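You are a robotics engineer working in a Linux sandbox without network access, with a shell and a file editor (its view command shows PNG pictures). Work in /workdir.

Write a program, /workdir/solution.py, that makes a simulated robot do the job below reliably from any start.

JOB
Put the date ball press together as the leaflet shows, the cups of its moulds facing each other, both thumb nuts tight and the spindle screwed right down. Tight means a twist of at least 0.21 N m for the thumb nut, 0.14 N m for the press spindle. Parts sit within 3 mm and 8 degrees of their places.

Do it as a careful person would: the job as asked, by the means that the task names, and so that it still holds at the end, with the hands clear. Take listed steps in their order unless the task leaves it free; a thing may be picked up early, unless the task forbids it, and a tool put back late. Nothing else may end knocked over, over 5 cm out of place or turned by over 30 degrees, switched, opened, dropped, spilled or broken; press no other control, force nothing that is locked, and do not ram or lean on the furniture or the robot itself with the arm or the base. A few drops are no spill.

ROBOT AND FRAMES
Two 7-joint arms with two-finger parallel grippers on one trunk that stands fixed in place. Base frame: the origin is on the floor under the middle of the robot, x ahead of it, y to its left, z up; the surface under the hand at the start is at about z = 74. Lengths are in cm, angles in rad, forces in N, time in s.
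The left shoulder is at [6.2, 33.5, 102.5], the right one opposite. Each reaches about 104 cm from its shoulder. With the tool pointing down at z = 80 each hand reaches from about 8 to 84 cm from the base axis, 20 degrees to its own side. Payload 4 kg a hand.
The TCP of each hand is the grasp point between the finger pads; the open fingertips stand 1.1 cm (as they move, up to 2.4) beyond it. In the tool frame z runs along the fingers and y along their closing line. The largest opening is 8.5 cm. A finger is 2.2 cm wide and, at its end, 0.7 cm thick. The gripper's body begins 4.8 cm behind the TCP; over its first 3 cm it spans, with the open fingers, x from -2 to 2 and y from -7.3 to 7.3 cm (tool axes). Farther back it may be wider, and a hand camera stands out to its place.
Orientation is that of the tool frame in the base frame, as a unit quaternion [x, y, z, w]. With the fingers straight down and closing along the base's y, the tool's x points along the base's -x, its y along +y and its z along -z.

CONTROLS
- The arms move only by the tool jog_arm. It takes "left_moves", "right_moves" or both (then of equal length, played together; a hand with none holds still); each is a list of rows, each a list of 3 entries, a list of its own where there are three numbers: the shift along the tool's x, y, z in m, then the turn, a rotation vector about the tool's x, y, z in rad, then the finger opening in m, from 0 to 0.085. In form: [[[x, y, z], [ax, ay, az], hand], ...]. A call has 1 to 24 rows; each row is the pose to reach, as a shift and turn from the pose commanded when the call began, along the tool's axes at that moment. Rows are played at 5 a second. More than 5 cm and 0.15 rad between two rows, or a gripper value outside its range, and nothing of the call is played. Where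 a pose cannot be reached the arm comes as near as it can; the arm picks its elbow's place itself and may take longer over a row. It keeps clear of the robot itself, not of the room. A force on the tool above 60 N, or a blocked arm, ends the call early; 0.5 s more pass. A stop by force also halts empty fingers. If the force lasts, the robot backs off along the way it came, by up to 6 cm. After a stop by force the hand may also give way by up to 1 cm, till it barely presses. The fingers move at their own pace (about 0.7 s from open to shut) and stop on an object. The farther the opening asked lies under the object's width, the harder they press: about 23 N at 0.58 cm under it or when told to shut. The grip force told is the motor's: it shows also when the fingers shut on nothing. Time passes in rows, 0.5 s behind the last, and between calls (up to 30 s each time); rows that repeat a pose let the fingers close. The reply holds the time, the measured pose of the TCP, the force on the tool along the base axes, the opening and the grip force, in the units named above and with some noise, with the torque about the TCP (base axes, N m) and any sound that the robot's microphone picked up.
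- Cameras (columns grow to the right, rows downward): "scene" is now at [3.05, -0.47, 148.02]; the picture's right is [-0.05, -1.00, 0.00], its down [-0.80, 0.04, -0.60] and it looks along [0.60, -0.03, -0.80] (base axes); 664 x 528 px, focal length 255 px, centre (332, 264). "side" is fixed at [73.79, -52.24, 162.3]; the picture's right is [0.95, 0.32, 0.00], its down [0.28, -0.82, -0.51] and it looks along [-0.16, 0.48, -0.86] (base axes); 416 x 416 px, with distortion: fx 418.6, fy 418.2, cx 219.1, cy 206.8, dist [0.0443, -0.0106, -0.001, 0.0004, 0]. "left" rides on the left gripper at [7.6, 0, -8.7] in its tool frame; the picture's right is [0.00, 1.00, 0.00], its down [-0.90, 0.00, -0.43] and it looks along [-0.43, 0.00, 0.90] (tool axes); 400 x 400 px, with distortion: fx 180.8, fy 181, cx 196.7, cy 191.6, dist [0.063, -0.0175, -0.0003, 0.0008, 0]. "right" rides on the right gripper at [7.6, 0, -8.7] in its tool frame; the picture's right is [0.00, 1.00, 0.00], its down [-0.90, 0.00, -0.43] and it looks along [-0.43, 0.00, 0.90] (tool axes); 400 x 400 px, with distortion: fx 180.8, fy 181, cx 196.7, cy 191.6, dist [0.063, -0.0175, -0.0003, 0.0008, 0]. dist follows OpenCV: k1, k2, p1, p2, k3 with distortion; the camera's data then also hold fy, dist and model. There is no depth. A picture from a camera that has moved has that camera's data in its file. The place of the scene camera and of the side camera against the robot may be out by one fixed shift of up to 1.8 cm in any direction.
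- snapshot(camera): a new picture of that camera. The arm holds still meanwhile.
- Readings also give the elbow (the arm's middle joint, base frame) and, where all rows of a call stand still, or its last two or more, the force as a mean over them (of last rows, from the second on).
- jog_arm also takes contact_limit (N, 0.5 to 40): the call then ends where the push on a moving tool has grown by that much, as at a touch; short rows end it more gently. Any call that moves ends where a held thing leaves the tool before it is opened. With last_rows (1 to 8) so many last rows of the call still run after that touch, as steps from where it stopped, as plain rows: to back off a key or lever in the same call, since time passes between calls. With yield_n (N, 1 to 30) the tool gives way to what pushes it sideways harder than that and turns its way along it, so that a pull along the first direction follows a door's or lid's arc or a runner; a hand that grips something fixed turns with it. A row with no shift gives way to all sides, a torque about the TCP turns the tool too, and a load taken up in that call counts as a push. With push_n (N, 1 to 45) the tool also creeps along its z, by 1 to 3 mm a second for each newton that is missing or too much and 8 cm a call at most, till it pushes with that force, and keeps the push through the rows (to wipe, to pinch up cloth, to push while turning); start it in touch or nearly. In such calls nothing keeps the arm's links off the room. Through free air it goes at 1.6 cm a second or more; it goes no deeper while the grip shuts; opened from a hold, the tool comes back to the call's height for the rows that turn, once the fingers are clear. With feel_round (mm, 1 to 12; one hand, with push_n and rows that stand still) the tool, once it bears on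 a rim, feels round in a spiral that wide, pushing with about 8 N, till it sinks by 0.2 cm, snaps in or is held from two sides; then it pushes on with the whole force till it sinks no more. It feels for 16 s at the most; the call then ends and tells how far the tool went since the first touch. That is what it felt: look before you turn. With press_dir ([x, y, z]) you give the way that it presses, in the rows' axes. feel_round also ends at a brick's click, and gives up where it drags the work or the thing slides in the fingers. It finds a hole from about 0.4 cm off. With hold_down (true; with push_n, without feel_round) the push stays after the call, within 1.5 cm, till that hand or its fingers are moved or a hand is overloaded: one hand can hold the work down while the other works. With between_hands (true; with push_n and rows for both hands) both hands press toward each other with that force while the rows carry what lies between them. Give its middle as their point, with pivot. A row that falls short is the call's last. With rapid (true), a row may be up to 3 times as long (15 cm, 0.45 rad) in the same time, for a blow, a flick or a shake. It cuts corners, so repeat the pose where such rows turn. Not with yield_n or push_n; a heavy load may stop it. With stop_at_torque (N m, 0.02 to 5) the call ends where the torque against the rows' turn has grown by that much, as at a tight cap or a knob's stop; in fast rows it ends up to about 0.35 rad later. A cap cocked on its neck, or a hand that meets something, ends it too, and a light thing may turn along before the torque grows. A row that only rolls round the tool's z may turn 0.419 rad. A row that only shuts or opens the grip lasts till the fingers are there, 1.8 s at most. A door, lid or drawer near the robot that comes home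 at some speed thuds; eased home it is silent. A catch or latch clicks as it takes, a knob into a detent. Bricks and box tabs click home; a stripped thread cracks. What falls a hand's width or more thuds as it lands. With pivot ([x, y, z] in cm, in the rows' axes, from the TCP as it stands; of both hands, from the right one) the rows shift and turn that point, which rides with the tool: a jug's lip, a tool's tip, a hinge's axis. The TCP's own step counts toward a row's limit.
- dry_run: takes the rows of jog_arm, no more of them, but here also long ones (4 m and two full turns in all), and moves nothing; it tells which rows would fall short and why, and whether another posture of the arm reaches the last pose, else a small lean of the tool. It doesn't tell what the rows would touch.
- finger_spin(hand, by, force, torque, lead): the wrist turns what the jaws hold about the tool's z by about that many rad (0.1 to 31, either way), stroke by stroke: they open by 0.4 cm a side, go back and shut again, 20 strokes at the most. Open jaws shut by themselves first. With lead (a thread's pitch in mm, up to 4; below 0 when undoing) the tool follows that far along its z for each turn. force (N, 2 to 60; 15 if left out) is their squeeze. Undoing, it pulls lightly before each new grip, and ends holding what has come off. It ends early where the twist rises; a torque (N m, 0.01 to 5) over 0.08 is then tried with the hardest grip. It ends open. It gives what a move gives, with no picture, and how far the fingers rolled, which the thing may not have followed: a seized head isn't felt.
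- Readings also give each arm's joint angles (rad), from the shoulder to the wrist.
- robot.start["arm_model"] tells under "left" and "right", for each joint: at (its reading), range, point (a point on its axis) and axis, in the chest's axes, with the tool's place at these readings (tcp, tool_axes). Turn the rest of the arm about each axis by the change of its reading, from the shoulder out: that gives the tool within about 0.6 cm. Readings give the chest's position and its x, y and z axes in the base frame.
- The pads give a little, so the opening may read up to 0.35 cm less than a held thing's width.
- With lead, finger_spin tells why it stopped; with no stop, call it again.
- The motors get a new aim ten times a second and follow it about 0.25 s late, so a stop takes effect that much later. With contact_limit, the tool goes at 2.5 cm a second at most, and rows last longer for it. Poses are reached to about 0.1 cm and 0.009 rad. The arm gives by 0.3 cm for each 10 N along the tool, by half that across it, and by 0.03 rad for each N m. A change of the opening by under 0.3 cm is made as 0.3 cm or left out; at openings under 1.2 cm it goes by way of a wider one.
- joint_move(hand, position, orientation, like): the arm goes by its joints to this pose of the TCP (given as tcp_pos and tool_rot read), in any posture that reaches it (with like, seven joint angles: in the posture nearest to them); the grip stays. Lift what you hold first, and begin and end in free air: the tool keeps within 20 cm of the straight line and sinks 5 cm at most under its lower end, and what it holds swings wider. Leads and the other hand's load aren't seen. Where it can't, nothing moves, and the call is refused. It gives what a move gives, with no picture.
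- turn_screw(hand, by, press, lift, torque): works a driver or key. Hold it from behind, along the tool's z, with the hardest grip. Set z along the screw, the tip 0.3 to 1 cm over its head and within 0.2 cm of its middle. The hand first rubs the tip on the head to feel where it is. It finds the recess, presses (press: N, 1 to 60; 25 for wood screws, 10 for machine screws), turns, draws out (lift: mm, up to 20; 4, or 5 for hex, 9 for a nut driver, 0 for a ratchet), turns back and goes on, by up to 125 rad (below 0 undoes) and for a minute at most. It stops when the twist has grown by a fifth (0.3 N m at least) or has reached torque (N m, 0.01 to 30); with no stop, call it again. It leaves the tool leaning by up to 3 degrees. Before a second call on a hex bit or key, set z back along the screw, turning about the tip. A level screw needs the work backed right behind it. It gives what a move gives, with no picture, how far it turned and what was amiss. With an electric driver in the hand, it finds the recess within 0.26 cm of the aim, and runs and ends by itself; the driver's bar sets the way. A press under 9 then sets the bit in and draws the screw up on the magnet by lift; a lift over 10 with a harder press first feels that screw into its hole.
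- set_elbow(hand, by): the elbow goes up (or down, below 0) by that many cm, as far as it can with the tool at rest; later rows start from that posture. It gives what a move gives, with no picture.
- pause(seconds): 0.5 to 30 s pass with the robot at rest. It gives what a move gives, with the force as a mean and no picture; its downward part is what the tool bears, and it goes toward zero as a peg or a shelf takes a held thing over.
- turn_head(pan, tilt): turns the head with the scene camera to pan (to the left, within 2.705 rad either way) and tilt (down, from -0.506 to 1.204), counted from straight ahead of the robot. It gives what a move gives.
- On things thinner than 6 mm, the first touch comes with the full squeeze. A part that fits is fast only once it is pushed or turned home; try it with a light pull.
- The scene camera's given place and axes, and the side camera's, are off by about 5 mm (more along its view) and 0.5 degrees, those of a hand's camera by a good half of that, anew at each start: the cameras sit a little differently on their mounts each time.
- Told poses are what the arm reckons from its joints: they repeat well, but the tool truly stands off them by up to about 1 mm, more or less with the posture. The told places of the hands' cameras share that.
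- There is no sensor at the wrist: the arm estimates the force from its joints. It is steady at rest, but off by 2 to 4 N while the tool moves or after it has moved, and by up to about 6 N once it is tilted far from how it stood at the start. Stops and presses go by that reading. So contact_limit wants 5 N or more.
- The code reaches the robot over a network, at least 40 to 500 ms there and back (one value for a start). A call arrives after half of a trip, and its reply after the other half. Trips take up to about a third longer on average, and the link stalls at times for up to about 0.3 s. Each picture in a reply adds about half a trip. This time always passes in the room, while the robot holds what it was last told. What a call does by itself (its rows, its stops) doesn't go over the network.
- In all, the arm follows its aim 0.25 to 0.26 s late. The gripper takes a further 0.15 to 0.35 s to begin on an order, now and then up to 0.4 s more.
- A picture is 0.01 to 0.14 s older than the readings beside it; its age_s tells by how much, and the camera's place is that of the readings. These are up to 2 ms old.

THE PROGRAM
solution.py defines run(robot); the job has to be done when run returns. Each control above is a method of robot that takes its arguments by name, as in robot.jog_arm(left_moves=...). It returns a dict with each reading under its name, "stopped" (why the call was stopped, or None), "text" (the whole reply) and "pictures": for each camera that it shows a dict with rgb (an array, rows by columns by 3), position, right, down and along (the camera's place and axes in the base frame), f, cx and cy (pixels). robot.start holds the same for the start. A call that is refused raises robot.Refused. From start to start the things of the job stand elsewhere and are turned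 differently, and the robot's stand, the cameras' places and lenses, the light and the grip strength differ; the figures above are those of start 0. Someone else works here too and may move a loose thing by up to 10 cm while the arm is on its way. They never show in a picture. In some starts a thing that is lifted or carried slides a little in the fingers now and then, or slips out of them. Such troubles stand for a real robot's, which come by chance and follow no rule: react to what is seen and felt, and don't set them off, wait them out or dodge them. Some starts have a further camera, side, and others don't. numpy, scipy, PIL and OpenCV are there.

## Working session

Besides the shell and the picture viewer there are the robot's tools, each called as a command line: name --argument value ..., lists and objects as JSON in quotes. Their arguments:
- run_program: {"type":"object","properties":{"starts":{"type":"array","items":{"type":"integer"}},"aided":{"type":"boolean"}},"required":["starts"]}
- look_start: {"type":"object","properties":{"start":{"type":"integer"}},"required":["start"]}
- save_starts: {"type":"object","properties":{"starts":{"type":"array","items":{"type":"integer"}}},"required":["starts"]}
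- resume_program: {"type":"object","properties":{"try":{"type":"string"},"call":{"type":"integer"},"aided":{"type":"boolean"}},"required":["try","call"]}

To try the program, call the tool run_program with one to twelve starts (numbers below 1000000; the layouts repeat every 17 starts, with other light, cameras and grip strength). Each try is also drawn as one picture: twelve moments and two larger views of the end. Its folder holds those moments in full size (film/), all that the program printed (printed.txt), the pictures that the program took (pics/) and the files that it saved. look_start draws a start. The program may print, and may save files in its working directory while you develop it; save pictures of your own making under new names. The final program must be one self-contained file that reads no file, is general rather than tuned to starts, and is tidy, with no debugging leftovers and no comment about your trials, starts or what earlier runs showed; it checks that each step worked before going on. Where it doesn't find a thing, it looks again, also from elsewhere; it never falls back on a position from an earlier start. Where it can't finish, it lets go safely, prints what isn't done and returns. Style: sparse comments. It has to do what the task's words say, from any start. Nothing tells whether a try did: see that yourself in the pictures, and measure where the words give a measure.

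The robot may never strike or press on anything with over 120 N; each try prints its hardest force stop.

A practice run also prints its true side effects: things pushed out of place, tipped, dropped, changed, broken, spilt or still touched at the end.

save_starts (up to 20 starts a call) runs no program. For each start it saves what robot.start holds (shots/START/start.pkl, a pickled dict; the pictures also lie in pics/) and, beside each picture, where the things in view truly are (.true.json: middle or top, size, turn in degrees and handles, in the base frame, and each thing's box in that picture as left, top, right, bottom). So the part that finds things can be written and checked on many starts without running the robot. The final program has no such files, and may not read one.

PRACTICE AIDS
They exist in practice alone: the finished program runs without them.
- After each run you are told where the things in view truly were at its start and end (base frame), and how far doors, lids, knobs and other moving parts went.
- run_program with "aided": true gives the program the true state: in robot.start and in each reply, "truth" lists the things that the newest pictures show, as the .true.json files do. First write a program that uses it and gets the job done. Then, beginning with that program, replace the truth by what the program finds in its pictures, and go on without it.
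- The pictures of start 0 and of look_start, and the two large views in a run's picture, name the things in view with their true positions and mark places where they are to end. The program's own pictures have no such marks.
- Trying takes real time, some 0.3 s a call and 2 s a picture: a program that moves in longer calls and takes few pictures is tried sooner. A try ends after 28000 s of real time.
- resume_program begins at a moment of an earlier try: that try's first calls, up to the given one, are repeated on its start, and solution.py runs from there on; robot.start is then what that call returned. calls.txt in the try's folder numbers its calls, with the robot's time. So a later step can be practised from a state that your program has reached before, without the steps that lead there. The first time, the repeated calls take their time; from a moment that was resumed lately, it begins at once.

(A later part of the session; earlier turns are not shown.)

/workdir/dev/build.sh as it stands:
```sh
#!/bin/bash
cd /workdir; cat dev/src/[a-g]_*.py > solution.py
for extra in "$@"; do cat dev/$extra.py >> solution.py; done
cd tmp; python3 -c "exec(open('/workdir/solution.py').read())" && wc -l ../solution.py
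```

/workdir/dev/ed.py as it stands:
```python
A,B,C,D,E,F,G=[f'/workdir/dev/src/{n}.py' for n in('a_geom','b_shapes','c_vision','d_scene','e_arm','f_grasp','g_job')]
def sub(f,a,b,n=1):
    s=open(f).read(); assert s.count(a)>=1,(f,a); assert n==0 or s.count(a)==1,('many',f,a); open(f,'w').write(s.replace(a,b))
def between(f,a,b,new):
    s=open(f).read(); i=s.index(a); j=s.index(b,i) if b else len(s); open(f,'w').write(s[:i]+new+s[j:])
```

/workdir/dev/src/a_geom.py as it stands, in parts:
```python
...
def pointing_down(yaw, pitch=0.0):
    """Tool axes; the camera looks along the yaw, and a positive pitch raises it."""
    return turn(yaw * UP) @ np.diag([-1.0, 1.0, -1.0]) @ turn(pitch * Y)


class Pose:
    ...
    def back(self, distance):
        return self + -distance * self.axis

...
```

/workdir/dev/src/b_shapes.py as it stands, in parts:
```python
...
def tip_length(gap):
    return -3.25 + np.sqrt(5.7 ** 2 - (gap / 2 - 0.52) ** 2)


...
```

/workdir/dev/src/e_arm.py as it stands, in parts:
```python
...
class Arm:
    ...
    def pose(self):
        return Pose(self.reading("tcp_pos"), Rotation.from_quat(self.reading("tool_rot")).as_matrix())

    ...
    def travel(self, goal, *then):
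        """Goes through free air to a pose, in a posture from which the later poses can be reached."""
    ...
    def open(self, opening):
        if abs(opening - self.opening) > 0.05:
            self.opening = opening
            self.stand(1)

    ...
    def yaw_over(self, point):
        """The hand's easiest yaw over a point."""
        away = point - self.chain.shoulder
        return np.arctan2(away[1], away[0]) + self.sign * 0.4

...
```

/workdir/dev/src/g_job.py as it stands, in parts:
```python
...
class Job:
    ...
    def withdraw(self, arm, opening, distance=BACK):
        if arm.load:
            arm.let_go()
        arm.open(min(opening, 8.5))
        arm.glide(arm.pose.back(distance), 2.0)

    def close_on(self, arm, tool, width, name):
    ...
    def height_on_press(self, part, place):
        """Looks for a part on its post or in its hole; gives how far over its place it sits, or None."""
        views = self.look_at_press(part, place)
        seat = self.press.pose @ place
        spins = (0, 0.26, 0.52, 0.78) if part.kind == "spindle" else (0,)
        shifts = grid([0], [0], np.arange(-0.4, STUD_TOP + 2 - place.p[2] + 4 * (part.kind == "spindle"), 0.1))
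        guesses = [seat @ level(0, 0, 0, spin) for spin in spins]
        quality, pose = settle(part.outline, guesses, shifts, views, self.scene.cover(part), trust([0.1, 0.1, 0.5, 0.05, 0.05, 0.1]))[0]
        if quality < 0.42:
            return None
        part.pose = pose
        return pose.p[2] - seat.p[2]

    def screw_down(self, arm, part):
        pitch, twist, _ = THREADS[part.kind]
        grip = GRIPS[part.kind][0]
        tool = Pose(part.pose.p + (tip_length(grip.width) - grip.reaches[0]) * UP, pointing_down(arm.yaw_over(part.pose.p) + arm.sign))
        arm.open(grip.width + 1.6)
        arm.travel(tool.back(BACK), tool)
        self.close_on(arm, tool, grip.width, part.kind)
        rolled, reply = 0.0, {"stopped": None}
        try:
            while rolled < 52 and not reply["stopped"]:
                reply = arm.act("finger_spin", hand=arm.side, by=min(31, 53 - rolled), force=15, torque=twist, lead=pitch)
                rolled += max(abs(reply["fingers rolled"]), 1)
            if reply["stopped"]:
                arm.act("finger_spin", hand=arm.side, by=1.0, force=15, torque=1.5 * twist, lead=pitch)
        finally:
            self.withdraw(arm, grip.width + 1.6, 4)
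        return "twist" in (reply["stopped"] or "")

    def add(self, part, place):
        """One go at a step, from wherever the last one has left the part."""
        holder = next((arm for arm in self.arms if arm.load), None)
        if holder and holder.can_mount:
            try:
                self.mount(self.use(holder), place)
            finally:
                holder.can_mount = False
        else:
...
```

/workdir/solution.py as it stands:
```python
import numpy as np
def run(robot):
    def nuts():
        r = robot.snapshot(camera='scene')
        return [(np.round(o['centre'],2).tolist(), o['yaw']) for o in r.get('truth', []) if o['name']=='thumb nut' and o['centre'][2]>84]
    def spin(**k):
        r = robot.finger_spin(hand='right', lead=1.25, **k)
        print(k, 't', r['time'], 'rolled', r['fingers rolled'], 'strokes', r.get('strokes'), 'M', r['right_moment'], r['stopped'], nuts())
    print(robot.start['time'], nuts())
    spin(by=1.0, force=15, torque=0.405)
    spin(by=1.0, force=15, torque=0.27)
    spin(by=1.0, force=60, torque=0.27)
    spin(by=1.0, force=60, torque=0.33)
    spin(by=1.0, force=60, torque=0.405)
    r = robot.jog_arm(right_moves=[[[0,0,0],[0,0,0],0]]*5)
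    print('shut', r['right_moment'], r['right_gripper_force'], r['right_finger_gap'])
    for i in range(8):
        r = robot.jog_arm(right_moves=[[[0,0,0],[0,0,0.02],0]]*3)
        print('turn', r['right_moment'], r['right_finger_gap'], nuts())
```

```bash
cd /workdir && cat dev/src/c_vision.py
```

```text
# ---------------------------------------------------------------- vision

class Camera:
    """A hand camera; its mount is the correction to the told pose."""

    def __init__(self):
        self.mount = Pose()


class Sight:
    """What an eye sees of a shape."""

    def outline(self, shape, pose, cover):
        """The visible edge points of a shape, their pixels, their normals in the picture and their weights."""
        edges = shape.edges[shape.edges[:, 10] > 0]
        points, tangents, outward = pose(edges[:, :3]), edges[:, 3:6] @ pose.R.T, edges[:, 6:9] @ pose.R.T
        limb = unit(np.cross(tangents, points - self.eye.p)) * np.sign(edges[:, 9:10])
        points = points + limb * np.abs(edges[:, 9:10])
        keep = (limb * outward).sum(1) >= 0.7 * np.linalg.norm(outward, axis=1)
        keep[keep] = self.shows(points[keep], np.vstack([moved(shape.cores, pose), cover]))
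        points, uv = points[keep], self.project(points[keep])
        along = (self.project(points + 0.05 * tangents[keep]) - uv) / 0.05
        weights = edges[keep, 10] * np.minimum(np.linalg.norm(along, axis=1) / self.scale(pose.p), 1)
        return points, uv, unit(along[:, ::-1] * [1, -1]), weights

    def patches(self, shape, pose, cover):
        """The pixels and colours of the visible skin points of a shape."""
        points = pose(shape.skin[:, :3])
        keep = self.shows(points, np.vstack([moved(shape.cores, pose), cover]))
        return self.project(points[keep]), shape.skin[keep, 3].astype(int)


class View(Sight):
    """One picture of a hand camera, with the pose of the hand that took it."""

    def __init__(self, picture, camera, tool, gap):
        self.rgb, self.camera, self.tool = np.asarray(picture["rgb"], np.uint8), camera, tool
        axes = np.array([picture["right"], picture["down"], picture["along"]], float).T
        self.told = Pose(picture["position"], Rotation.from_matrix(axes).as_matrix())
        self.focal = np.array([picture["f"], picture.get("fy", picture["f"])], float)
        self.centre = np.array([picture["cx"], picture["cy"]], float)
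        self.distortion = np.array(picture.get("dist", np.zeros(5)), float)
        self.size = np.array(self.rgb.shape[1::-1])
        self.hand = moved(grown(hand_solids(round(gap, 1))[:12], 0.15), tool)

    @property
    def eye(self):
        return self.told @ self.camera.mount

    def project(self, points):
        local = self.eye.inverse(points)
        depth = np.maximum(local[..., 2], 0.55 * np.hypot(local[..., 0], local[..., 1]) + 1e-6)
        x, y = local[..., 0] / depth, local[..., 1] / depth
        k1, k2, p1, p2, k3 = self.distortion
        r = x * x + y * y
        gain = 1 + r * (k1 + r * (k2 + r * k3))
        bent = [x * gain + 2 * p1 * x * y + p2 * (r + 2 * x * x), y * gain + p1 * (r + 2 * y * y) + 2 * p2 * x * y]
        return np.stack(bent, -1) * self.focal + self.centre

    def slopes(self, points):
        """Pixels per cm of motion: points by 2 by 3."""
        return (self.project(points[:, None] + 0.01 * np.eye(3)) - self.project(points)[:, None]).transpose(0, 2, 1) * 100

    def scale(self, point):
        return self.focal[0] / max(self.eye.inverse(point)[2], 5.0)

    def shows(self, points, cover):
        uv = self.project(points)
        seen = ((uv > 4) & (uv < self.size - 5)).all(1)
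        seen[seen] = ~hidden(points[seen], self.eye.p, np.vstack([cover, self.hand]))
        return seen

    def mask(self, solids):
        """1 where neither the solids nor the hand are in the picture."""
        mask = np.ones(self.rgb.shape[:2], np.float32)
        for row in np.vstack([solids, self.hand]):
            cv2.fillConvexPoly(mask, cv2.convexHull(self.project(corners(row[None])).astype(np.int32)), 0)
        return mask

    @cached_property
    def smooth(self):
        return blurred(self.rgb.astype(np.float32), 0.7)

    @cached_property
    def tones(self):
        """Log brightness and two log colour ratios, all against the grey of the table."""
        red, green, blue = np.log(self.smooth + 4).transpose(2, 0, 1)
        tones = np.dstack([(red + green + blue) / 3, red - green, green - blue])
        grey = (np.hypot(tones[..., 1], tones[..., 2]) < 0.25) & (tones[..., 0] > 4.1)
        return tones - (np.median(tones[grey], axis=0) if grey.mean() > 0.05 else np.float32([4.9, 0, 0]))

    @cached_property
    def colours(self):
        light, red, yellow = self.tones.transpose(2, 0, 1)
        grey = ramp(np.hypot(red, yellow), 0.36, 0.2)
        cm = self.focal[0] / (self.eye.p[2] - TABLE)
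        edges = edge_directions(self.tones, 1.5)
        tangle = blurred(np.linalg.norm(edges, axis=2), 0.7 * cm) - np.linalg.norm(blurred(edges, 0.7 * cm), axis=2)
        maps = [grey,
                ramp(yellow - red, 0.28, 0.5) * ramp(red, -0.1, 0.05),
                ramp(red, 0.32, 0.48) * ramp(yellow - red, 0.45, 0.25),
                ramp(red, -0.06, -0.18),
                ramp(red + yellow, 0.22, 0.4) * ramp(np.abs(red - 0.19), 0.24, 0.15),
                grey * ramp(light, -0.25, -0.65),
                ramp(tangle * blurred(ramp(np.hypot(red, yellow), 0.42, 0.25), 0.4 * cm), 0.05, 0.3)]
        return (np.array(maps) * 255).astype(np.uint8)

    @cached_property
    def edge_field(self):
        return blurred(edge_directions(self.tones), 1.2)

    @cached_property
    def coil_field(self):
        light = np.log(self.rgb.astype(np.float32) + 4).mean(2)
        return blurred(edge_directions(np.dstack([2 * (light - blurred(light, 1.2)), 0 * light])), 1.2)

    def seek(self, uv, normals, reach):
        """Offset along each normal to the likeliest edge within reach (pixels), and how clear that edge is."""
        offsets = np.arange(-np.ceil(reach) - 1.5, np.ceil(reach) + 1.6, 0.5)
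        across, along = normals[:, None, None], (normals[:, ::-1] * [1, -1])[:, None, None]
        at = uv[:, None, None] + offsets[:, None] * across + np.array([-1.0, 0, 1])[:, None, None] * along
        strips = sample(self.smooth, at.reshape(len(uv), -1, 2)).reshape(len(uv), 3, -1, 3).mean(1)
        change = strips[:, 2:] - strips[:, :-2]
        change = np.linalg.norm(2 * change - change.mean(2, keepdims=True), axis=2) / np.sqrt(3)
        inner, offsets = change[:, 1:-1], offsets[2:-2]
        contrast = inner / (strips[:, 2:-2].mean(2) + 25)
        peaks = (inner >= change[:, :-2]) & (inner > change[:, 2:])
        best = (peaks * np.sqrt(np.minimum(contrast, 0.15)) * np.exp(-(offsets / reach) ** 2)).argmax(1)
        rows = np.arange(len(uv))
        before, top, after = (change[rows, best + k] for k in range(3))
        fraction = np.clip((before - after) / np.minimum(2 * (before - 2 * top + after), -1e-6), -1, 1)
        return offsets[best] + fraction / 2, peaks[rows, best] * ramp(contrast[rows, best], 0.012, 0.05)

    def pixel_index(self, uv):
        u, v = np.clip(np.rint(uv), 0, self.size - 1).astype(int).transpose(-1, *range(uv.ndim - 1))
        return v, u


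def sample(image, uv):
    return cv2.remap(image, uv.astype(np.float32), None, cv2.INTER_LINEAR, borderMode=cv2.BORDER_REPLICATE)


def blurred(image, sigma):
    return cv2.GaussianBlur(image, (0, 0), sigma)


def doubled(normals):
    return np.c_[normals[:, 0] ** 2 - normals[:, 1] ** 2, 2 * normals[:, 0] * normals[:, 1]]


def thinned(uv, weights):
    """Weights by which edge points that fall together count once."""
    return weights / np.exp(-((uv[:, None] - uv) ** 2).sum(2) / 3.4).sum(1)


def edge_directions(tones, grain=0.0):
    """Edge direction as a doubled angle, so that both polarities agree; its length saturates with contrast."""
    gx, gy = (cv2.Sobel(tones, cv2.CV_32F, *order) / 8 for order in ((1, 0), (0, 1)))
    field = np.dstack([(gx * gx - gy * gy).sum(2), 2 * (gx * gy).sum(2)])
    strength = np.sqrt((gx * gx + gy * gy).sum(2, keepdims=True))
    excess = np.maximum(strength - grain * np.median(strength), 0)
    return field / (strength ** 2 + 1e-9) * excess / (excess + 0.06)


def trust(spread, axes=np.eye(3)):
    """The weight of a prior pose that may be off by these shifts along the axes and turns about them."""
    both = np.kron(np.eye(2), axes)
    return both @ np.diag(np.asarray(spread, float) ** -2) @ both.T


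NOTHING = np.zeros((0, 16))
FREE = trust([3, 3, 3, 0.6, 0.6, 0.6])
LEVEL = trust([3, 3, 0.02, 0.001, 0.001, 0.6])


def edge_equations(view, shape, pose, cover, reach):
    """Points, gradients, residuals and weights that pull a shape's outline onto the picture's edges."""
    points, uv, normals, weights = view.outline(shape, pose, cover)
    if not len(points):
        return points, points, weights, weights
    pixels = max(reach * view.scale(pose.p), 1.5)
    offsets, clear = view.seek(uv, normals, pixels)
    gradients = (normals[:, :, None] * view.slopes(points)).sum(1)
    return points, gradients, offsets, weights * clear / (1 + (2.5 * offsets / pixels) ** 2)


def refine(shape, pose, views, cover, stiffness):
    """Fits a shape's edges to the views, held near the given pose by the stiffness."""
    prior = pose
    for reach in (0.6, 0.45, 0.3, 0.3, 0.2, 0.2):
        H, b = stiffness, stiffness @ pose.step_to(prior)
        for view in views:
            points, gradients, offsets, weights = edge_equations(view, shape, pose, cover, reach)
            J = np.c_[gradients, np.cross(points - pose.p, gradients)]
            H, b = H + J.T @ (J * weights[:, None]), b + J.T @ (weights * offsets)
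        pose = pose.nudged(np.linalg.solve(H, b))
    return pose


def agreement(shape, pose, views, cover):
    """From 0 to 1, how well edges and colours bear a pose out."""
    edges, total, colours = 0.0, 0.0, []
    for view in views:
        _, uv, normals, weights = view.outline(shape, pose, cover)
        if len(uv):
            weights, (offsets, clear) = thinned(uv, weights), view.seek(uv, normals, 2.0)
            aligned = ramp((view.edge_field[view.pixel_index(uv)] * doubled(normals)).sum(1), -0.05, 0.1)
            edges += weights @ (clear * aligned * np.exp(-(offsets / 1.3) ** 2))
            total += weights.sum()
        uv, kinds = view.patches(shape, pose, cover)
        colours += list(view.colours[(kinds, *view.pixel_index(uv))] / 255)
    return edges / max(total, 12) * float(ramp(np.mean(colours), 0.1, 0.8)) if colours else 0.0


def sweep(shape, pose, shifts, views, cover):
    """The best of many shifts of a pose, with a rough score."""
    edges, colours, total, count = np.zeros(len(shifts)), np.zeros(len(shifts)), 1e-6, 1e-6
    for view in views:
        moves = (view.project(pose.p + shifts) - view.project(pose.p))[:, None]
        _, uv, normals, weights = view.outline(shape, pose, cover)
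        weights, field = thinned(uv, weights), view.coil_field if shape.coiled else view.edge_field
        edges += (field[view.pixel_index(uv + moves)] * doubled(normals)).sum(2) @ weights
        uv, kinds = view.patches(shape, pose, cover)
        colours += view.colours[(kinds, *view.pixel_index(uv + moves))].sum(1) / 255
        total, count = total + weights.sum(), count + len(uv)
    scores = edges / max(total, 12) * colours / count
    return scores.max(), pose + shifts[scores.argmax()]


def settle(shape, guesses, shifts, views, cover, stiffness, tried=5):
    """Searches round each guess and refines the most promising; gives (agreement, pose) pairs, best first."""
    rough = sorted((sweep(shape, guess, shifts, views, cover) for guess in guesses), key=lambda r: -r[0])
    if shape.coiled:
        fine = [sweep(shape, pose, shifts / 5, views, cover) for _, pose in rough[:tried]]
        return sorted(((min(2.5 * score, 1.0), pose) for score, pose in fine), key=lambda r: -r[0])
    poses = [refine(shape, pose, views, cover, stiffness) for _, pose in rough[:tried]]
    return sorted(((agreement(shape, pose, views, cover), pose) for pose in poses), key=lambda r: -r[0])


def calibrate(shape, pose, views, cover):
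    """Fits the mount of the views' camera together with the pose of the level shape that they show."""
    camera, prior = views[0].camera, pose
    stiffness = block_diag(LEVEL / 9, trust([0.2, 0.2, 0.2, 0.004, 0.004, 0.004]))
    for reach in (0.8, 0.8, 0.6, 0.5, 0.4, 0.3, 0.2, 0.2, 0.15, 0.15):
        H, b = stiffness, stiffness @ np.r_[pose.step_to(prior), camera.mount.step_to(Pose())]
        for view in views:
            points, gradients, offsets, weights = edge_equations(view, shape, pose, cover, reach)
            J = np.c_[gradients, np.cross(points - pose.p, gradients),
                      -gradients @ view.told.R, -np.cross(points - view.eye.p, gradients) @ view.told.R]
            H, b = H + J.T @ (J * weights[:, None]) / 4, b + J.T @ (weights * offsets) / 4
        step = np.linalg.solve(H, b)
        pose, camera.mount = pose.nudged(step[:6]), camera.mount.nudged(step[6:])
    return pose


class Overhead(Sight):
    CELL = 0.25
    eye = Pose([0, 0, 1000])

    def project(self, points):
        return points[..., :2] / self.CELL

    def scale(self, point):
        return 1 / self.CELL

    def shows(self, points, cover):
        return ~hidden(points, self.eye.p, cover)


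class Plan(Overhead):
    """Edges and colours of several views, laid onto a level plane."""

    def __init__(self, views, region, height, cover):
        self.corner = np.array(region[0], float)
        nx, ny = np.ceil((np.array(region[1]) - self.corner) / (4 * self.CELL)).astype(int)
        points = np.c_[self.corner + (4 * grid(range(ny), range(nx))[:, ::-1] + 1.5) * self.CELL, np.full(nx * ny, height)]
        self.edges, self.colours, total = 0, 0, 1e-9
        for view in views:
            ray = view.eye.p - points
            weight = (unit(ray)[:, 2] ** 2 * 25 / np.linalg.norm(ray, axis=1)) ** 3
            coarse = np.c_[view.project(points), weight].reshape(ny, nx, 3).astype(np.float32)
            fine = cv2.resize(coarse, None, fx=4, fy=4)
            uv = fine[..., :2]
            weight = (fine[..., 2] * ((uv > 3) & (uv < view.size - 4)).all(2) * sample(view.mask(cover), uv))[..., None]
            self.edges = self.edges + weight * edge_directions(sample(view.tones, uv))
            self.colours = self.colours + weight * np.dstack([sample(c, uv) for c in view.colours])
            total = total + weight
        self.edges = blurred(self.edges / total, 1.0)
        self.colours /= 255 * total

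    @staticmethod
    def gather(image, uv, weights):
        half = int(np.abs(uv).max()) + 1
        kernel = np.zeros((2 * half + 1,) * 2, np.float32)
        np.add.at(kernel, tuple(np.rint(uv[:, ::-1] + half).astype(int).T), weights)
        return cv2.filter2D(image, -1, kernel, borderType=cv2.BORDER_CONSTANT)

    def match(self, shape, R):
        """For each cell, how much it looks like the shape in this attitude."""
        _, uv, normals, weights = self.outline(shape, Pose(R=R), NOTHING)
        kernels = doubled(normals).T * weights / weights.sum()
        score = np.maximum(sum(self.gather(self.edges[..., k], uv, kernels[k]) for k in range(2)), 0)
        uv, kinds = self.patches(shape, Pose(R=R), NOTHING)
        for kind in set(kinds):
            chosen = uv[kinds == kind]
            share = self.gather(self.colours[..., kind], chosen, 1 / len(chosen))
            score *= (0.03 + np.maximum(share, 0)) ** (1 / len(set(kinds)))
        return score

    def peaks(self, shape, attitudes, count):
        """The likeliest places of a shape: score, (x, y) and attitude."""
        best, which = np.zeros(self.edges.shape[:2], np.float32), np.zeros(self.edges.shape[:2], int)
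        for k, R in enumerate(attitudes):
            score = self.match(shape, R)
            which[score > best] = k
            best = np.maximum(best, score)
        cells = np.argwhere((best == ndimage.maximum_filter(best, 13)) & (best > 0.01))
        cells = sorted(map(tuple, cells), key=lambda cell: -best[cell])[:count]
        return [(best[cell], self.corner + np.array(cell[::-1]) * self.CELL, attitudes[which[cell]]) for cell in cells]
```

```bash
cd /workdir && cat dev/src/d_scene.py dev/src/f_grasp.py
```

```text
# ---------------------------------------------------------------- the things on the table

PLATES = ("lower mould", "upper mould", "bar")
BOARDS = ("mould board", "peg board")
SMALL = ("nut", "spring")
LOOSE = PLATES + SMALL + ("spindle",)
WORK_AREA, WHOLE_TABLE = ((34, -58), (90, 58)), ((29, -68), (91, 64))
SPINDLE_AT_REST = 95
CONVINCING = {"base": 0.3, "lower mould": 0.56, "upper mould": 0.56, "bar": 0.37, "spindle": 0.33, "nut": 0.25, "spring": 0.28}


def spun(R, first, last, spacing):
    return [turn(rad(yaw) * UP) @ R for yaw in np.arange(first, last, spacing)]


def tipped(degrees, about=Y):
    return turn(rad(degrees) * about)


def square(half, spacing, heights=(0,)):
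    return grid(steps(-half, half, spacing), steps(-half, half, spacing), heights)


def round_about(point, reach):
    return point[:2] - reach, point[:2] + reach


def rests(kind, upset):
    """The ways a thing may lie, each at all its yaws; upset adds those that only a fall brings about."""
    if kind in BOARDS:
        return [spun(np.eye(3), -32, 33, 4)]
    if kind == "spindle":
        return [spun(np.eye(3), 0, 60, 20), spun(tipped(SPINDLE_AT_REST), 0, 360, 12)] + [spun(tipped(180), 0, 60, 20)] * upset
    if kind in SMALL:
        return [[np.eye(3)] + spun(tipped(90), 0, 180, 30)]
    ways = [spun(np.eye(3), 0, 180, 5)]
    if upset and kind in PLATES:
        ways += [spun(tipped(90, X), 0, 360, 5), spun(tipped(180, X), 0, 180, 5)]
    return ways


def attitudes(kind, R):
    """Steady and leaning attitudes to try for a thing that looks like R from above."""
    if kind == "spring":
        return [np.eye(3)] + spun(tipped(90), 0, 180, 6), spun(tipped(30), 0, 360, 36) + spun(tipped(62), 0, 360, 24)
    if kind == "nut":
        leaning = [M for t in (18, 36, 54, 72, 115, 140, 162) for M in spun(tipped(t), 0, 360, 24 / np.sin(rad(t)))]
        return [np.eye(3), tipped(180)] + spun(tipped(90), 0, 360, 18), leaning
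    if kind == "spindle":
        steady = [R @ turn(phase * UP) for phase in (0, 0.35, 0.7)]
        return steady, [turn(lean * np.cross(UP, R[:, 2])) @ M for lean in (-0.3, 0, 0.2) for M in steady]
    if kind in PLATES:
        return [R], [R @ tipped(roll, X) @ tipped(pitch) for roll, pitch in grid([-16, 0, 16], [-6, 0, 6])]
    return [R], []


class Thing:
    def __init__(self, kind, pose=Pose()):
        self.kind, self.pose, self.shape = kind, pose, SHAPES[kind]
        self.upset, self.failed_grasps = False, []

    @property
    def solids(self):
        return moved(self.shape.solids, self.pose)

    @property
    def outline(self):
        return self.shape if self.kind == "base" else OUTLINES[self.kind]

    @property
    def points(self):
        return self.pose(self.shape.edges[:, :3])

    @property
    def is_on_edge(self):
        return self.kind in PLATES and abs(self.pose.axis[2]) < 0.5

    @property
    def is_propped(self):
        """A spindle that leans on something is not seen well enough to be mounted straight away."""
        return self.kind == "spindle" and min(self.pose.tilt, abs(self.pose.tilt - rad(SPINDLE_AT_REST))) > rad(8)

    def credit(self, pose):
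        """Falls with each grasp that has failed at this place."""
        return 0.88 ** sum(tool.distance(pose) < 4 for tool in self.failed_grasps)

    def resting(self, xy, R, floor):
        return Pose([*xy[:2], floor + self.shape.depth(R)], R)


class Scene:
    def __init__(self):
        self.things = []

    def all(self, *kinds):
        return [thing for thing in self.things if thing.kind in kinds]

    def nearest(self, kind):
        """The nearest thing of a kind; for one not seen yet, the search begins in the middle of the work area."""
        if not self.all(kind):
            self.things.append(Thing(kind, level(*np.mean(WORK_AREA, axis=0), TABLE)))
        return min(self.all(kind), key=lambda thing: thing.pose.p[0])

    def others(self, *but):
        return [thing for thing in self.things if thing not in but]

    def solids(self, *but):
        return np.vstack([NOTHING] + [thing.solids for thing in self.others(*but)])

    def cover(self, *but):
        return grown(self.solids(*but), -0.1)

    def room(self, solids, *but):
        """How far some solids keep from the table and the boards, and how far from the other things."""
        points = corners(solids)
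        low, high, gaps = points.min(0) - 3, points.max(0) + 3, [points[:, 2].min() - TABLE, 3.0]
        for thing in self.others(*but):
            theirs = thing.points
            if (theirs.min(0) < high).all() and (theirs.max(0) > low).all():
                theirs = theirs[((theirs > low) & (theirs < high)).all(1)]
                gap = min(distances(points, thing.solids).min(), distances(theirs, solids).min(initial=3))
                gaps[thing.kind not in BOARDS] = min(gaps[thing.kind not in BOARDS], gap)
        return gaps

    def floors(self, point, *but):
        """The heights of the broad surfaces at and round a point."""
        solids, heights = self.solids(*but, *self.all("leaflet")), np.arange(TABLE + 0.05, TABLE + 13, 0.1)
        columns = grid(point[0] + 0.7 * np.arange(-1, 2), point[1] + 0.7 * np.arange(-1, 2), heights)
        inside = distances(columns, solids[solids[:, 15] == 0]).reshape(9, -1) < 0
        return set(np.round(np.where(inside, heights + 0.05, TABLE).max(1), 1))

    def candidates(self, thing, views, region, count, floor=TABLE + 0.5):
        """Scores and rough poses of what looks like the thing from above, likeliest first."""
        solids, found = self.solids(thing), []
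        tops = corners(solids).reshape(len(solids), 18, 3)[..., 2].max(1, initial=0)
        for ways in rests(thing.kind, thing.upset):
            top = np.median(Overhead().outline(thing.shape, thing.resting([0, 0], ways[0], floor), NOTHING)[0][:, 2])
            plan = Plan(views, region, top, grown(solids[tops > floor + 0.9], 0.45))
            found += [(score, thing.resting(xy, R, floor)) for score, xy, R in plan.peaks(thing.shape, ways, count)]
        return sorted(found, key=lambda f: -f[0])[:count]

    def fit(self, thing, pose, views):
        """The agreement and the exact pose of a thing that is about at this pose."""
        shape, cover = thing.shape, self.cover(thing)
        views = sorted(views, key=lambda v: v.eye.distance(pose) + 50 * ~v.shows(pose.p[None] + UP, NOTHING)[0])[:4]
        if thing.kind not in LOOSE:
            return settle(shape, [level(*pose.p[:2], TABLE, pose.yaw)], square(1.5, 0.25), views, cover, LEVEL)[0]
        floors = self.floors(pose.p, thing) if self.all(*BOARDS) else {TABLE, TABLE + 1}
        steady, leaning = attitudes(thing.kind, pose.R)
        guesses = [thing.resting(pose.p, R, floor) for R in steady for floor in floors]
        fits = settle(shape, guesses, square(1.5, 0.25), views, cover, LEVEL)
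        guesses = [thing.resting(pose.p, R, min(floors)) for R in leaning]
        for quality, fitted in settle(shape, guesses, square(1.5, 0.25, (0, 0.5, 1)), views, cover, FREE):
            points = fitted(shape.edges[:, :3])
            propped = distances(points[points[:, 2] > points[:, 2].min() + 0.6], cover).min(initial=1) < 0.5
            likely = propped or thing.kind not in SMALL
            if thing.kind in PLATES or fitted.tilt > rad(13):
                fits.append((quality * (0.92 - 0.1 * shape.coiled if likely else 0.7), fitted))
        quality, pose = max(fits, key=lambda f: f[0])
        if thing.upset and thing.kind in PLATES:
            # Of the two sides, the one that explains more edges is up.
            over = settle(shape, [pose @ Pose(R=tipped(180, X))], square(0.3, 0.15), views, cover, FREE * 9)[0]
            quality, pose = max((quality, pose), over,
                                key=lambda f: f[0] * sum(view.outline(shape, f[1], cover)[3].sum() for view in views) ** 0.4)
        if shape.coiled:
            outlined = settle(thing.outline, [pose], square(0.3, 0.1), views, cover, trust([0.3, 0.3, 0.05, 0.05, 0.05, 0.1]))[0][0]
            quality = np.sqrt(max(quality, 0) * outlined)
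        overlap = -distances(pose(shape.edges[:, :3]), self.solids(*self.all(*BOARDS, *SMALL))).min()
        return quality * (0.4 if thing.kind in SMALL and overlap > 0.35 else 1), pose

    def search(self, thing, views, region, count=1, floor=TABLE + 0.5):
        """The best finds as agreement and pose, at least 2 cm apart."""
        rough, found = self.candidates(thing, views, region, count + 2, floor), []
        fits = [(score, *self.fit(thing, pose, views)) for score, pose in rough if score > 0.6 * rough[:count][-1][0]]
        for _, quality, pose in sorted(fits, key=lambda f: -f[0] ** (2 if thing.shape.coiled else 0.5) * f[1]):
            if all(pose.distance(other) > 2 for _, other in found):
                found.append((quality, pose))
        return found[:count]

    def suspects(self, thing, views, region):
        """Poses that a lost thing may have, on the table or on top of something."""
        low, high = self.search(thing, views, region, 4), []
        for other in self.all("base", *PLATES) if thing.upset else ():
            for box in other.solids[other.solids[:, 15] == 0] if other is not thing else ():
                high += self.search(thing, views, round_about(box, 13), 1, corners(box[None])[:, 2].max())
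        finds = low + sorted(high, key=lambda f: -f[0])[:2]
        return [pose for quality, pose in finds if quality > 0.4 * CONVINCING[thing.kind]]

    def take_stock(self, views):
        """Finds everything, the large things first, so that they explain their part of the pictures."""
        guesses = [level(x, y, TABLE, rad(yaw)) for x, y, yaw in grid(range(74, 95, 5), range(-25, 26, 5), (-7, 0, 7))]
        self.things = [Thing("leaflet", settle(SHAPES["leaflet"], guesses, square(2.5, 0.5), views, NOTHING, LEVEL)[0][1])]
        for kind, count in ("base", 1), ("upper mould", 1), ("lower mould", 1), ("bar", 1), ("spindle", 1), ("nut", 2):
            self.things += [Thing(kind, pose) for _, pose in self.search(Thing(kind), views, WORK_AREA, count)]
        first, second = (self.search(Thing(kind), views, WORK_AREA, 3) for kind in BOARDS)
        pairs = [(p + q, a, b) for p, a in first for q, b in second if a.distance(b) > 17]
        if pairs:
            self.things += map(Thing, BOARDS, max(pairs, key=lambda pair: pair[0])[1:])
        self.things += [Thing("spring", pose) for _, pose in self.search(Thing("spring"), views, WORK_AREA, 2)]

    def refresh(self, views, target):
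        """Corrects the poses of the boards under a target and of the things next to it."""
        for thing in sorted(self.others(target), key=lambda other: other.kind not in BOARDS):
            near = distances(target.points, thing.solids).min() < 7
            if near and min(view.shows(thing.points, self.cover(thing)).mean() for view in views) > 0.3:
                quality, pose = self.fit(thing, thing.pose, views)
                if quality > CONVINCING.get(thing.kind, 0.4):
                    thing.pose = pose


# ---------------------------------------------------------------- choosing a grasp

class Grip(NamedTuple):
    """Something to hold a thing by. The fingers close along the frame's y, or across its z if it is round."""
    frame: Pose
    width: float
    reaches: tuple  # how far the fingertips may go past the frame's origin, best first
    is_round: bool
    pitches: tuple = ()  # the least, the best and the greatest pitch of the hand that allow mounting


def plate_grips(width, thickness, reaches, pitches):
    on_edge = [Grip(Pose([2.6, 0, 0], tipped(roll, X)), thickness, (0.0,), False) for roll in (-90, 90)]
    return [Grip(Pose(), width, reaches, False, pitches), Grip(Pose(R=tipped(180, X)), width, reaches, False)] + on_edge


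GRIPS = {
    "lower mould": plate_grips(5.0, 2.2, (0.5, 0.1, -0.3), (3, 6, 6)),
    "upper mould": plate_grips(5.0, 2.2, (0.5, 0.1, -0.3), (-12, 0, 15)),
    "bar": plate_grips(3.0, 1.2, (0.3, 0.05, -0.2), (-12, 0, 18)) + [Grip(Pose([0, 0, 1.2]), 2.4, (0.3, 0.1), True)],
    "spindle": [Grip(Pose(), 4.55, (1.1, 0.7), True, (-30, 0, 70)), Grip(Pose(-4.2 * UP), 1.0, (0.8,), True)],
    "nut": [Grip(Pose(), 2.7, (0.55, 0.3), True, (-30, 0, 70))],
    "spring": [Grip(Pose(R=tipped(flip)), 1.8, (0.55, 0.3), True, (-30, 0, 70)) for flip in (0, 180)],
}
BACK, DRAG, DRAG_GAP = 6.0, 4.0, 1.3


class Grasp(NamedTuple):
    cost: float
    tool: Pose
    grip: Grip
    direct: bool
    opening: float = 0.0


def ways_to_hold(thing):
    """Grasps that come from above; the cheap ones are upright both in taking and in mounting."""
    for grip in GRIPS[thing.kind]:
        frame = thing.pose @ grip.frame
        turns = (grid(range(0, 360, 15), range(-175, 181, 5), [0]) if grip.is_round
                 else grid([0, 180], range(-18, 19, 3), [0, -4, 4, -8, 8, -14, 14]))
        axes = frame.R @ Rotation.from_euler("ZYX", turns * [1, -1, 1] + [180, 0, 180], degrees=True).as_matrix()
        _, slopes, leans = np.degrees(np.arccos(np.clip(-axes[:, 2], -1, 1))).T
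        slopes = np.abs(slopes - 90)
        for k in np.flatnonzero((leans < 56) & (slopes < 28)):
            _, pitch, roll = turns[k]
            direct = bool(grip.pitches) and grip.pitches[0] <= pitch <= grip.pitches[2] and not thing.is_propped
            cost = 2 * (leans[k] / 45) ** 2 + slopes[k] / 40 + abs(roll) / 8
            if direct:
                cost += (pitch / (45 if pitch > 0 else 25)) ** 2 + 0.4 * (pitch != grip.pitches[1])
            else:
                cost += 9 + (max(abs(pitch) - 50, 0) / 40) ** 2
            for rank, reach in enumerate(grip.reaches):
                for shift in (0, -0.5, 0.5, -0.85, 0.85) if grip.is_round else (0,):
                    depth = reach + grip.width / 2 * abs(np.sin(rad(roll))) - tip_length(grip.width)
                    tool = Pose(frame.p + axes[k] @ [shift, 0, depth], axes[k])
                    yield Grasp(cost + 0.6 * rank + 2 * shift ** 2, tool, grip, direct)


def choose_grasp(arm, thing):
    """The best grasp that keeps the hand clear and that the arm can reach, or None."""
    def awkwardness(grasp):
        likeness = sum(ramp(np.trace(grasp.tool.R.T @ tool.R), 2.7, 3) for tool in thing.failed_grasps if tool.distance(thing.pose) < 4)
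        return grasp.cost + likeness + 0.25 * angle(-grasp.tool.R[:, 0], heading(arm.yaw_over(thing.pose.p) + arm.sign))

    best, least = None, np.inf
    for grasp in sorted(ways_to_hold(thing), key=awkwardness):
        if awkwardness(grasp) >= least:
            break
        if not arm.chain.in_reach(grasp.tool):
            continue
        for spare in (1.6, 0.9):
            shut, wide = (moved(hand_solids(round(grasp.grip.width + s, 1)), grasp.tool) for s in (0, spare))
            floor, others = arm.scene.room(np.vstack([shut[:12], wide]), thing)
            cost = awkwardness(grasp) + 4 * max(0.4 - floor, 0) + 2 * max(1.2 - others, 0) + (1.6 - spare) / 2
            if (min(floor, others, distances(corners(wide), thing.solids).min()) > 0.12 and cost < least
                    and arm.can_go(grasp.tool.back(BACK), grasp.tool)):
                best, least = grasp._replace(opening=grasp.grip.width + spare), cost
    return best


def ways_to_drag(arm, thing):
    """Poses of the tool on top of a thing, each with a direction that leads away from its neighbours; best first."""
    points, others, options = thing.points, arm.scene.solids(thing), []
    low, high = points[:, 2].min() + 0.3, points[:, 2].max()
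    others = others[corners(others).reshape(len(others), -1, 3)[..., 2].max(1) > low]
    crown = np.r_[points[points[:, 2] > high - 0.3, :2].mean(0), high + tip_length(DRAG_GAP)]
    for yaw, askew, ahead in grid(range(0, 360, 15), (90, -90, 0, 180), (0, 0.6, 1.1)):
        way = heading(rad(yaw))
        tool = Pose(crown + ahead * way, pointing_down(rad(yaw + askew)))
        gaps = [distances(points + share * DRAG * way, others).min() for share in (0, 0.25, 0.5, 1)]
        if min(gaps[1:]) > min(gaps[0], 0.3) and all(
                min(arm.scene.room(moved(hand_solids(DRAG_GAP), tool + share * DRAG * way), thing)) > 0.1 for share in (0, 0.5, 1)):
            options.append((min(gaps[-1], 3) + gaps[1] + (abs(askew) == 90) - ahead, tool, way))
    return [option[1:] for option in sorted(options, key=lambda option: -option[0])]
```

```bash
cd /workdir && cat > dev/e16.py <<'EOF'
from ed import *
sub(G, "        if quality < 0.42:\n", "        if quality < (0.45 if part.kind in PLATES else 0.37):\n")
between(G, "    def screw_down(self, arm, part):", "    def add(self, part, place):", '''    def screw_down(self, arm, part):
        """Runs a part down its thread; tells whether it then withstands a twist beyond the one required."""
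        def spin(by, force, torque):
            return arm.act("finger_spin", hand=arm.side, by=by, force=force, torque=torque, lead=pitch)

        pitch, twist, _ = THREADS[part.kind]
        grip = GRIPS[part.kind][0]
        tool = Pose(part.pose.p + (tip_length(grip.width) - grip.reaches[0]) * UP, pointing_down(arm.yaw_over(part.pose.p) + arm.sign))
        arm.open(grip.width + 1.6)
        arm.travel(tool.back(BACK), tool)
        self.close_on(arm, tool, grip.width, part.kind)
        rolled, reply = 0.0, {"stopped": None}
        try:
            while rolled < 52 and not reply["stopped"]:
                reply = spin(min(31, 53 - rolled), 15, twist)
                rolled += max(abs(reply["fingers rolled"]), 1)
            # Weak fingers slip before the higher twists are reached.
            return any("twist" in (spin(1.0, 60, share * twist)["stopped"] or "") for share in (1.5, 1.0, 0.87))
        finally:
            self.withdraw(arm, grip.width + 1.6, 4)

''')
EOF
cd dev && python3 e16.py && cd .. && : > dev/mode.txt && dev/build.sh harness; grep -m1 -o 'took gap.*force [0-9.]*' runs/024_start35/log.txt; for f in runs/0{24,25,28,30,31,32}_start*/log.txt; do echo "$(grep -m1 -o 'took gap [0-9.]* force [0-9.]*' $f | awk '{print $5}') $f"; done | sort -n | head -12
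```

```text
1915 ../solution.py
took gap 5.0 force 20.1
20.1 runs/024_start35/log.txt
20.7 runs/025_start49/log.txt
21.1 runs/031_start78/log.txt
22.2 runs/028_start52/log.txt
22.2 runs/032_start92/log.txt
23.4 runs/030_start67/log.txt
23.5 runs/031_start84/log.txt
23.6 runs/028_start56/log.txt
24.1 runs/025_start41/log.txt
24.2 runs/024_start44/log.txt
24.2 runs/032_start87/log.txt
24.5 runs/024_start41/log.txt
```

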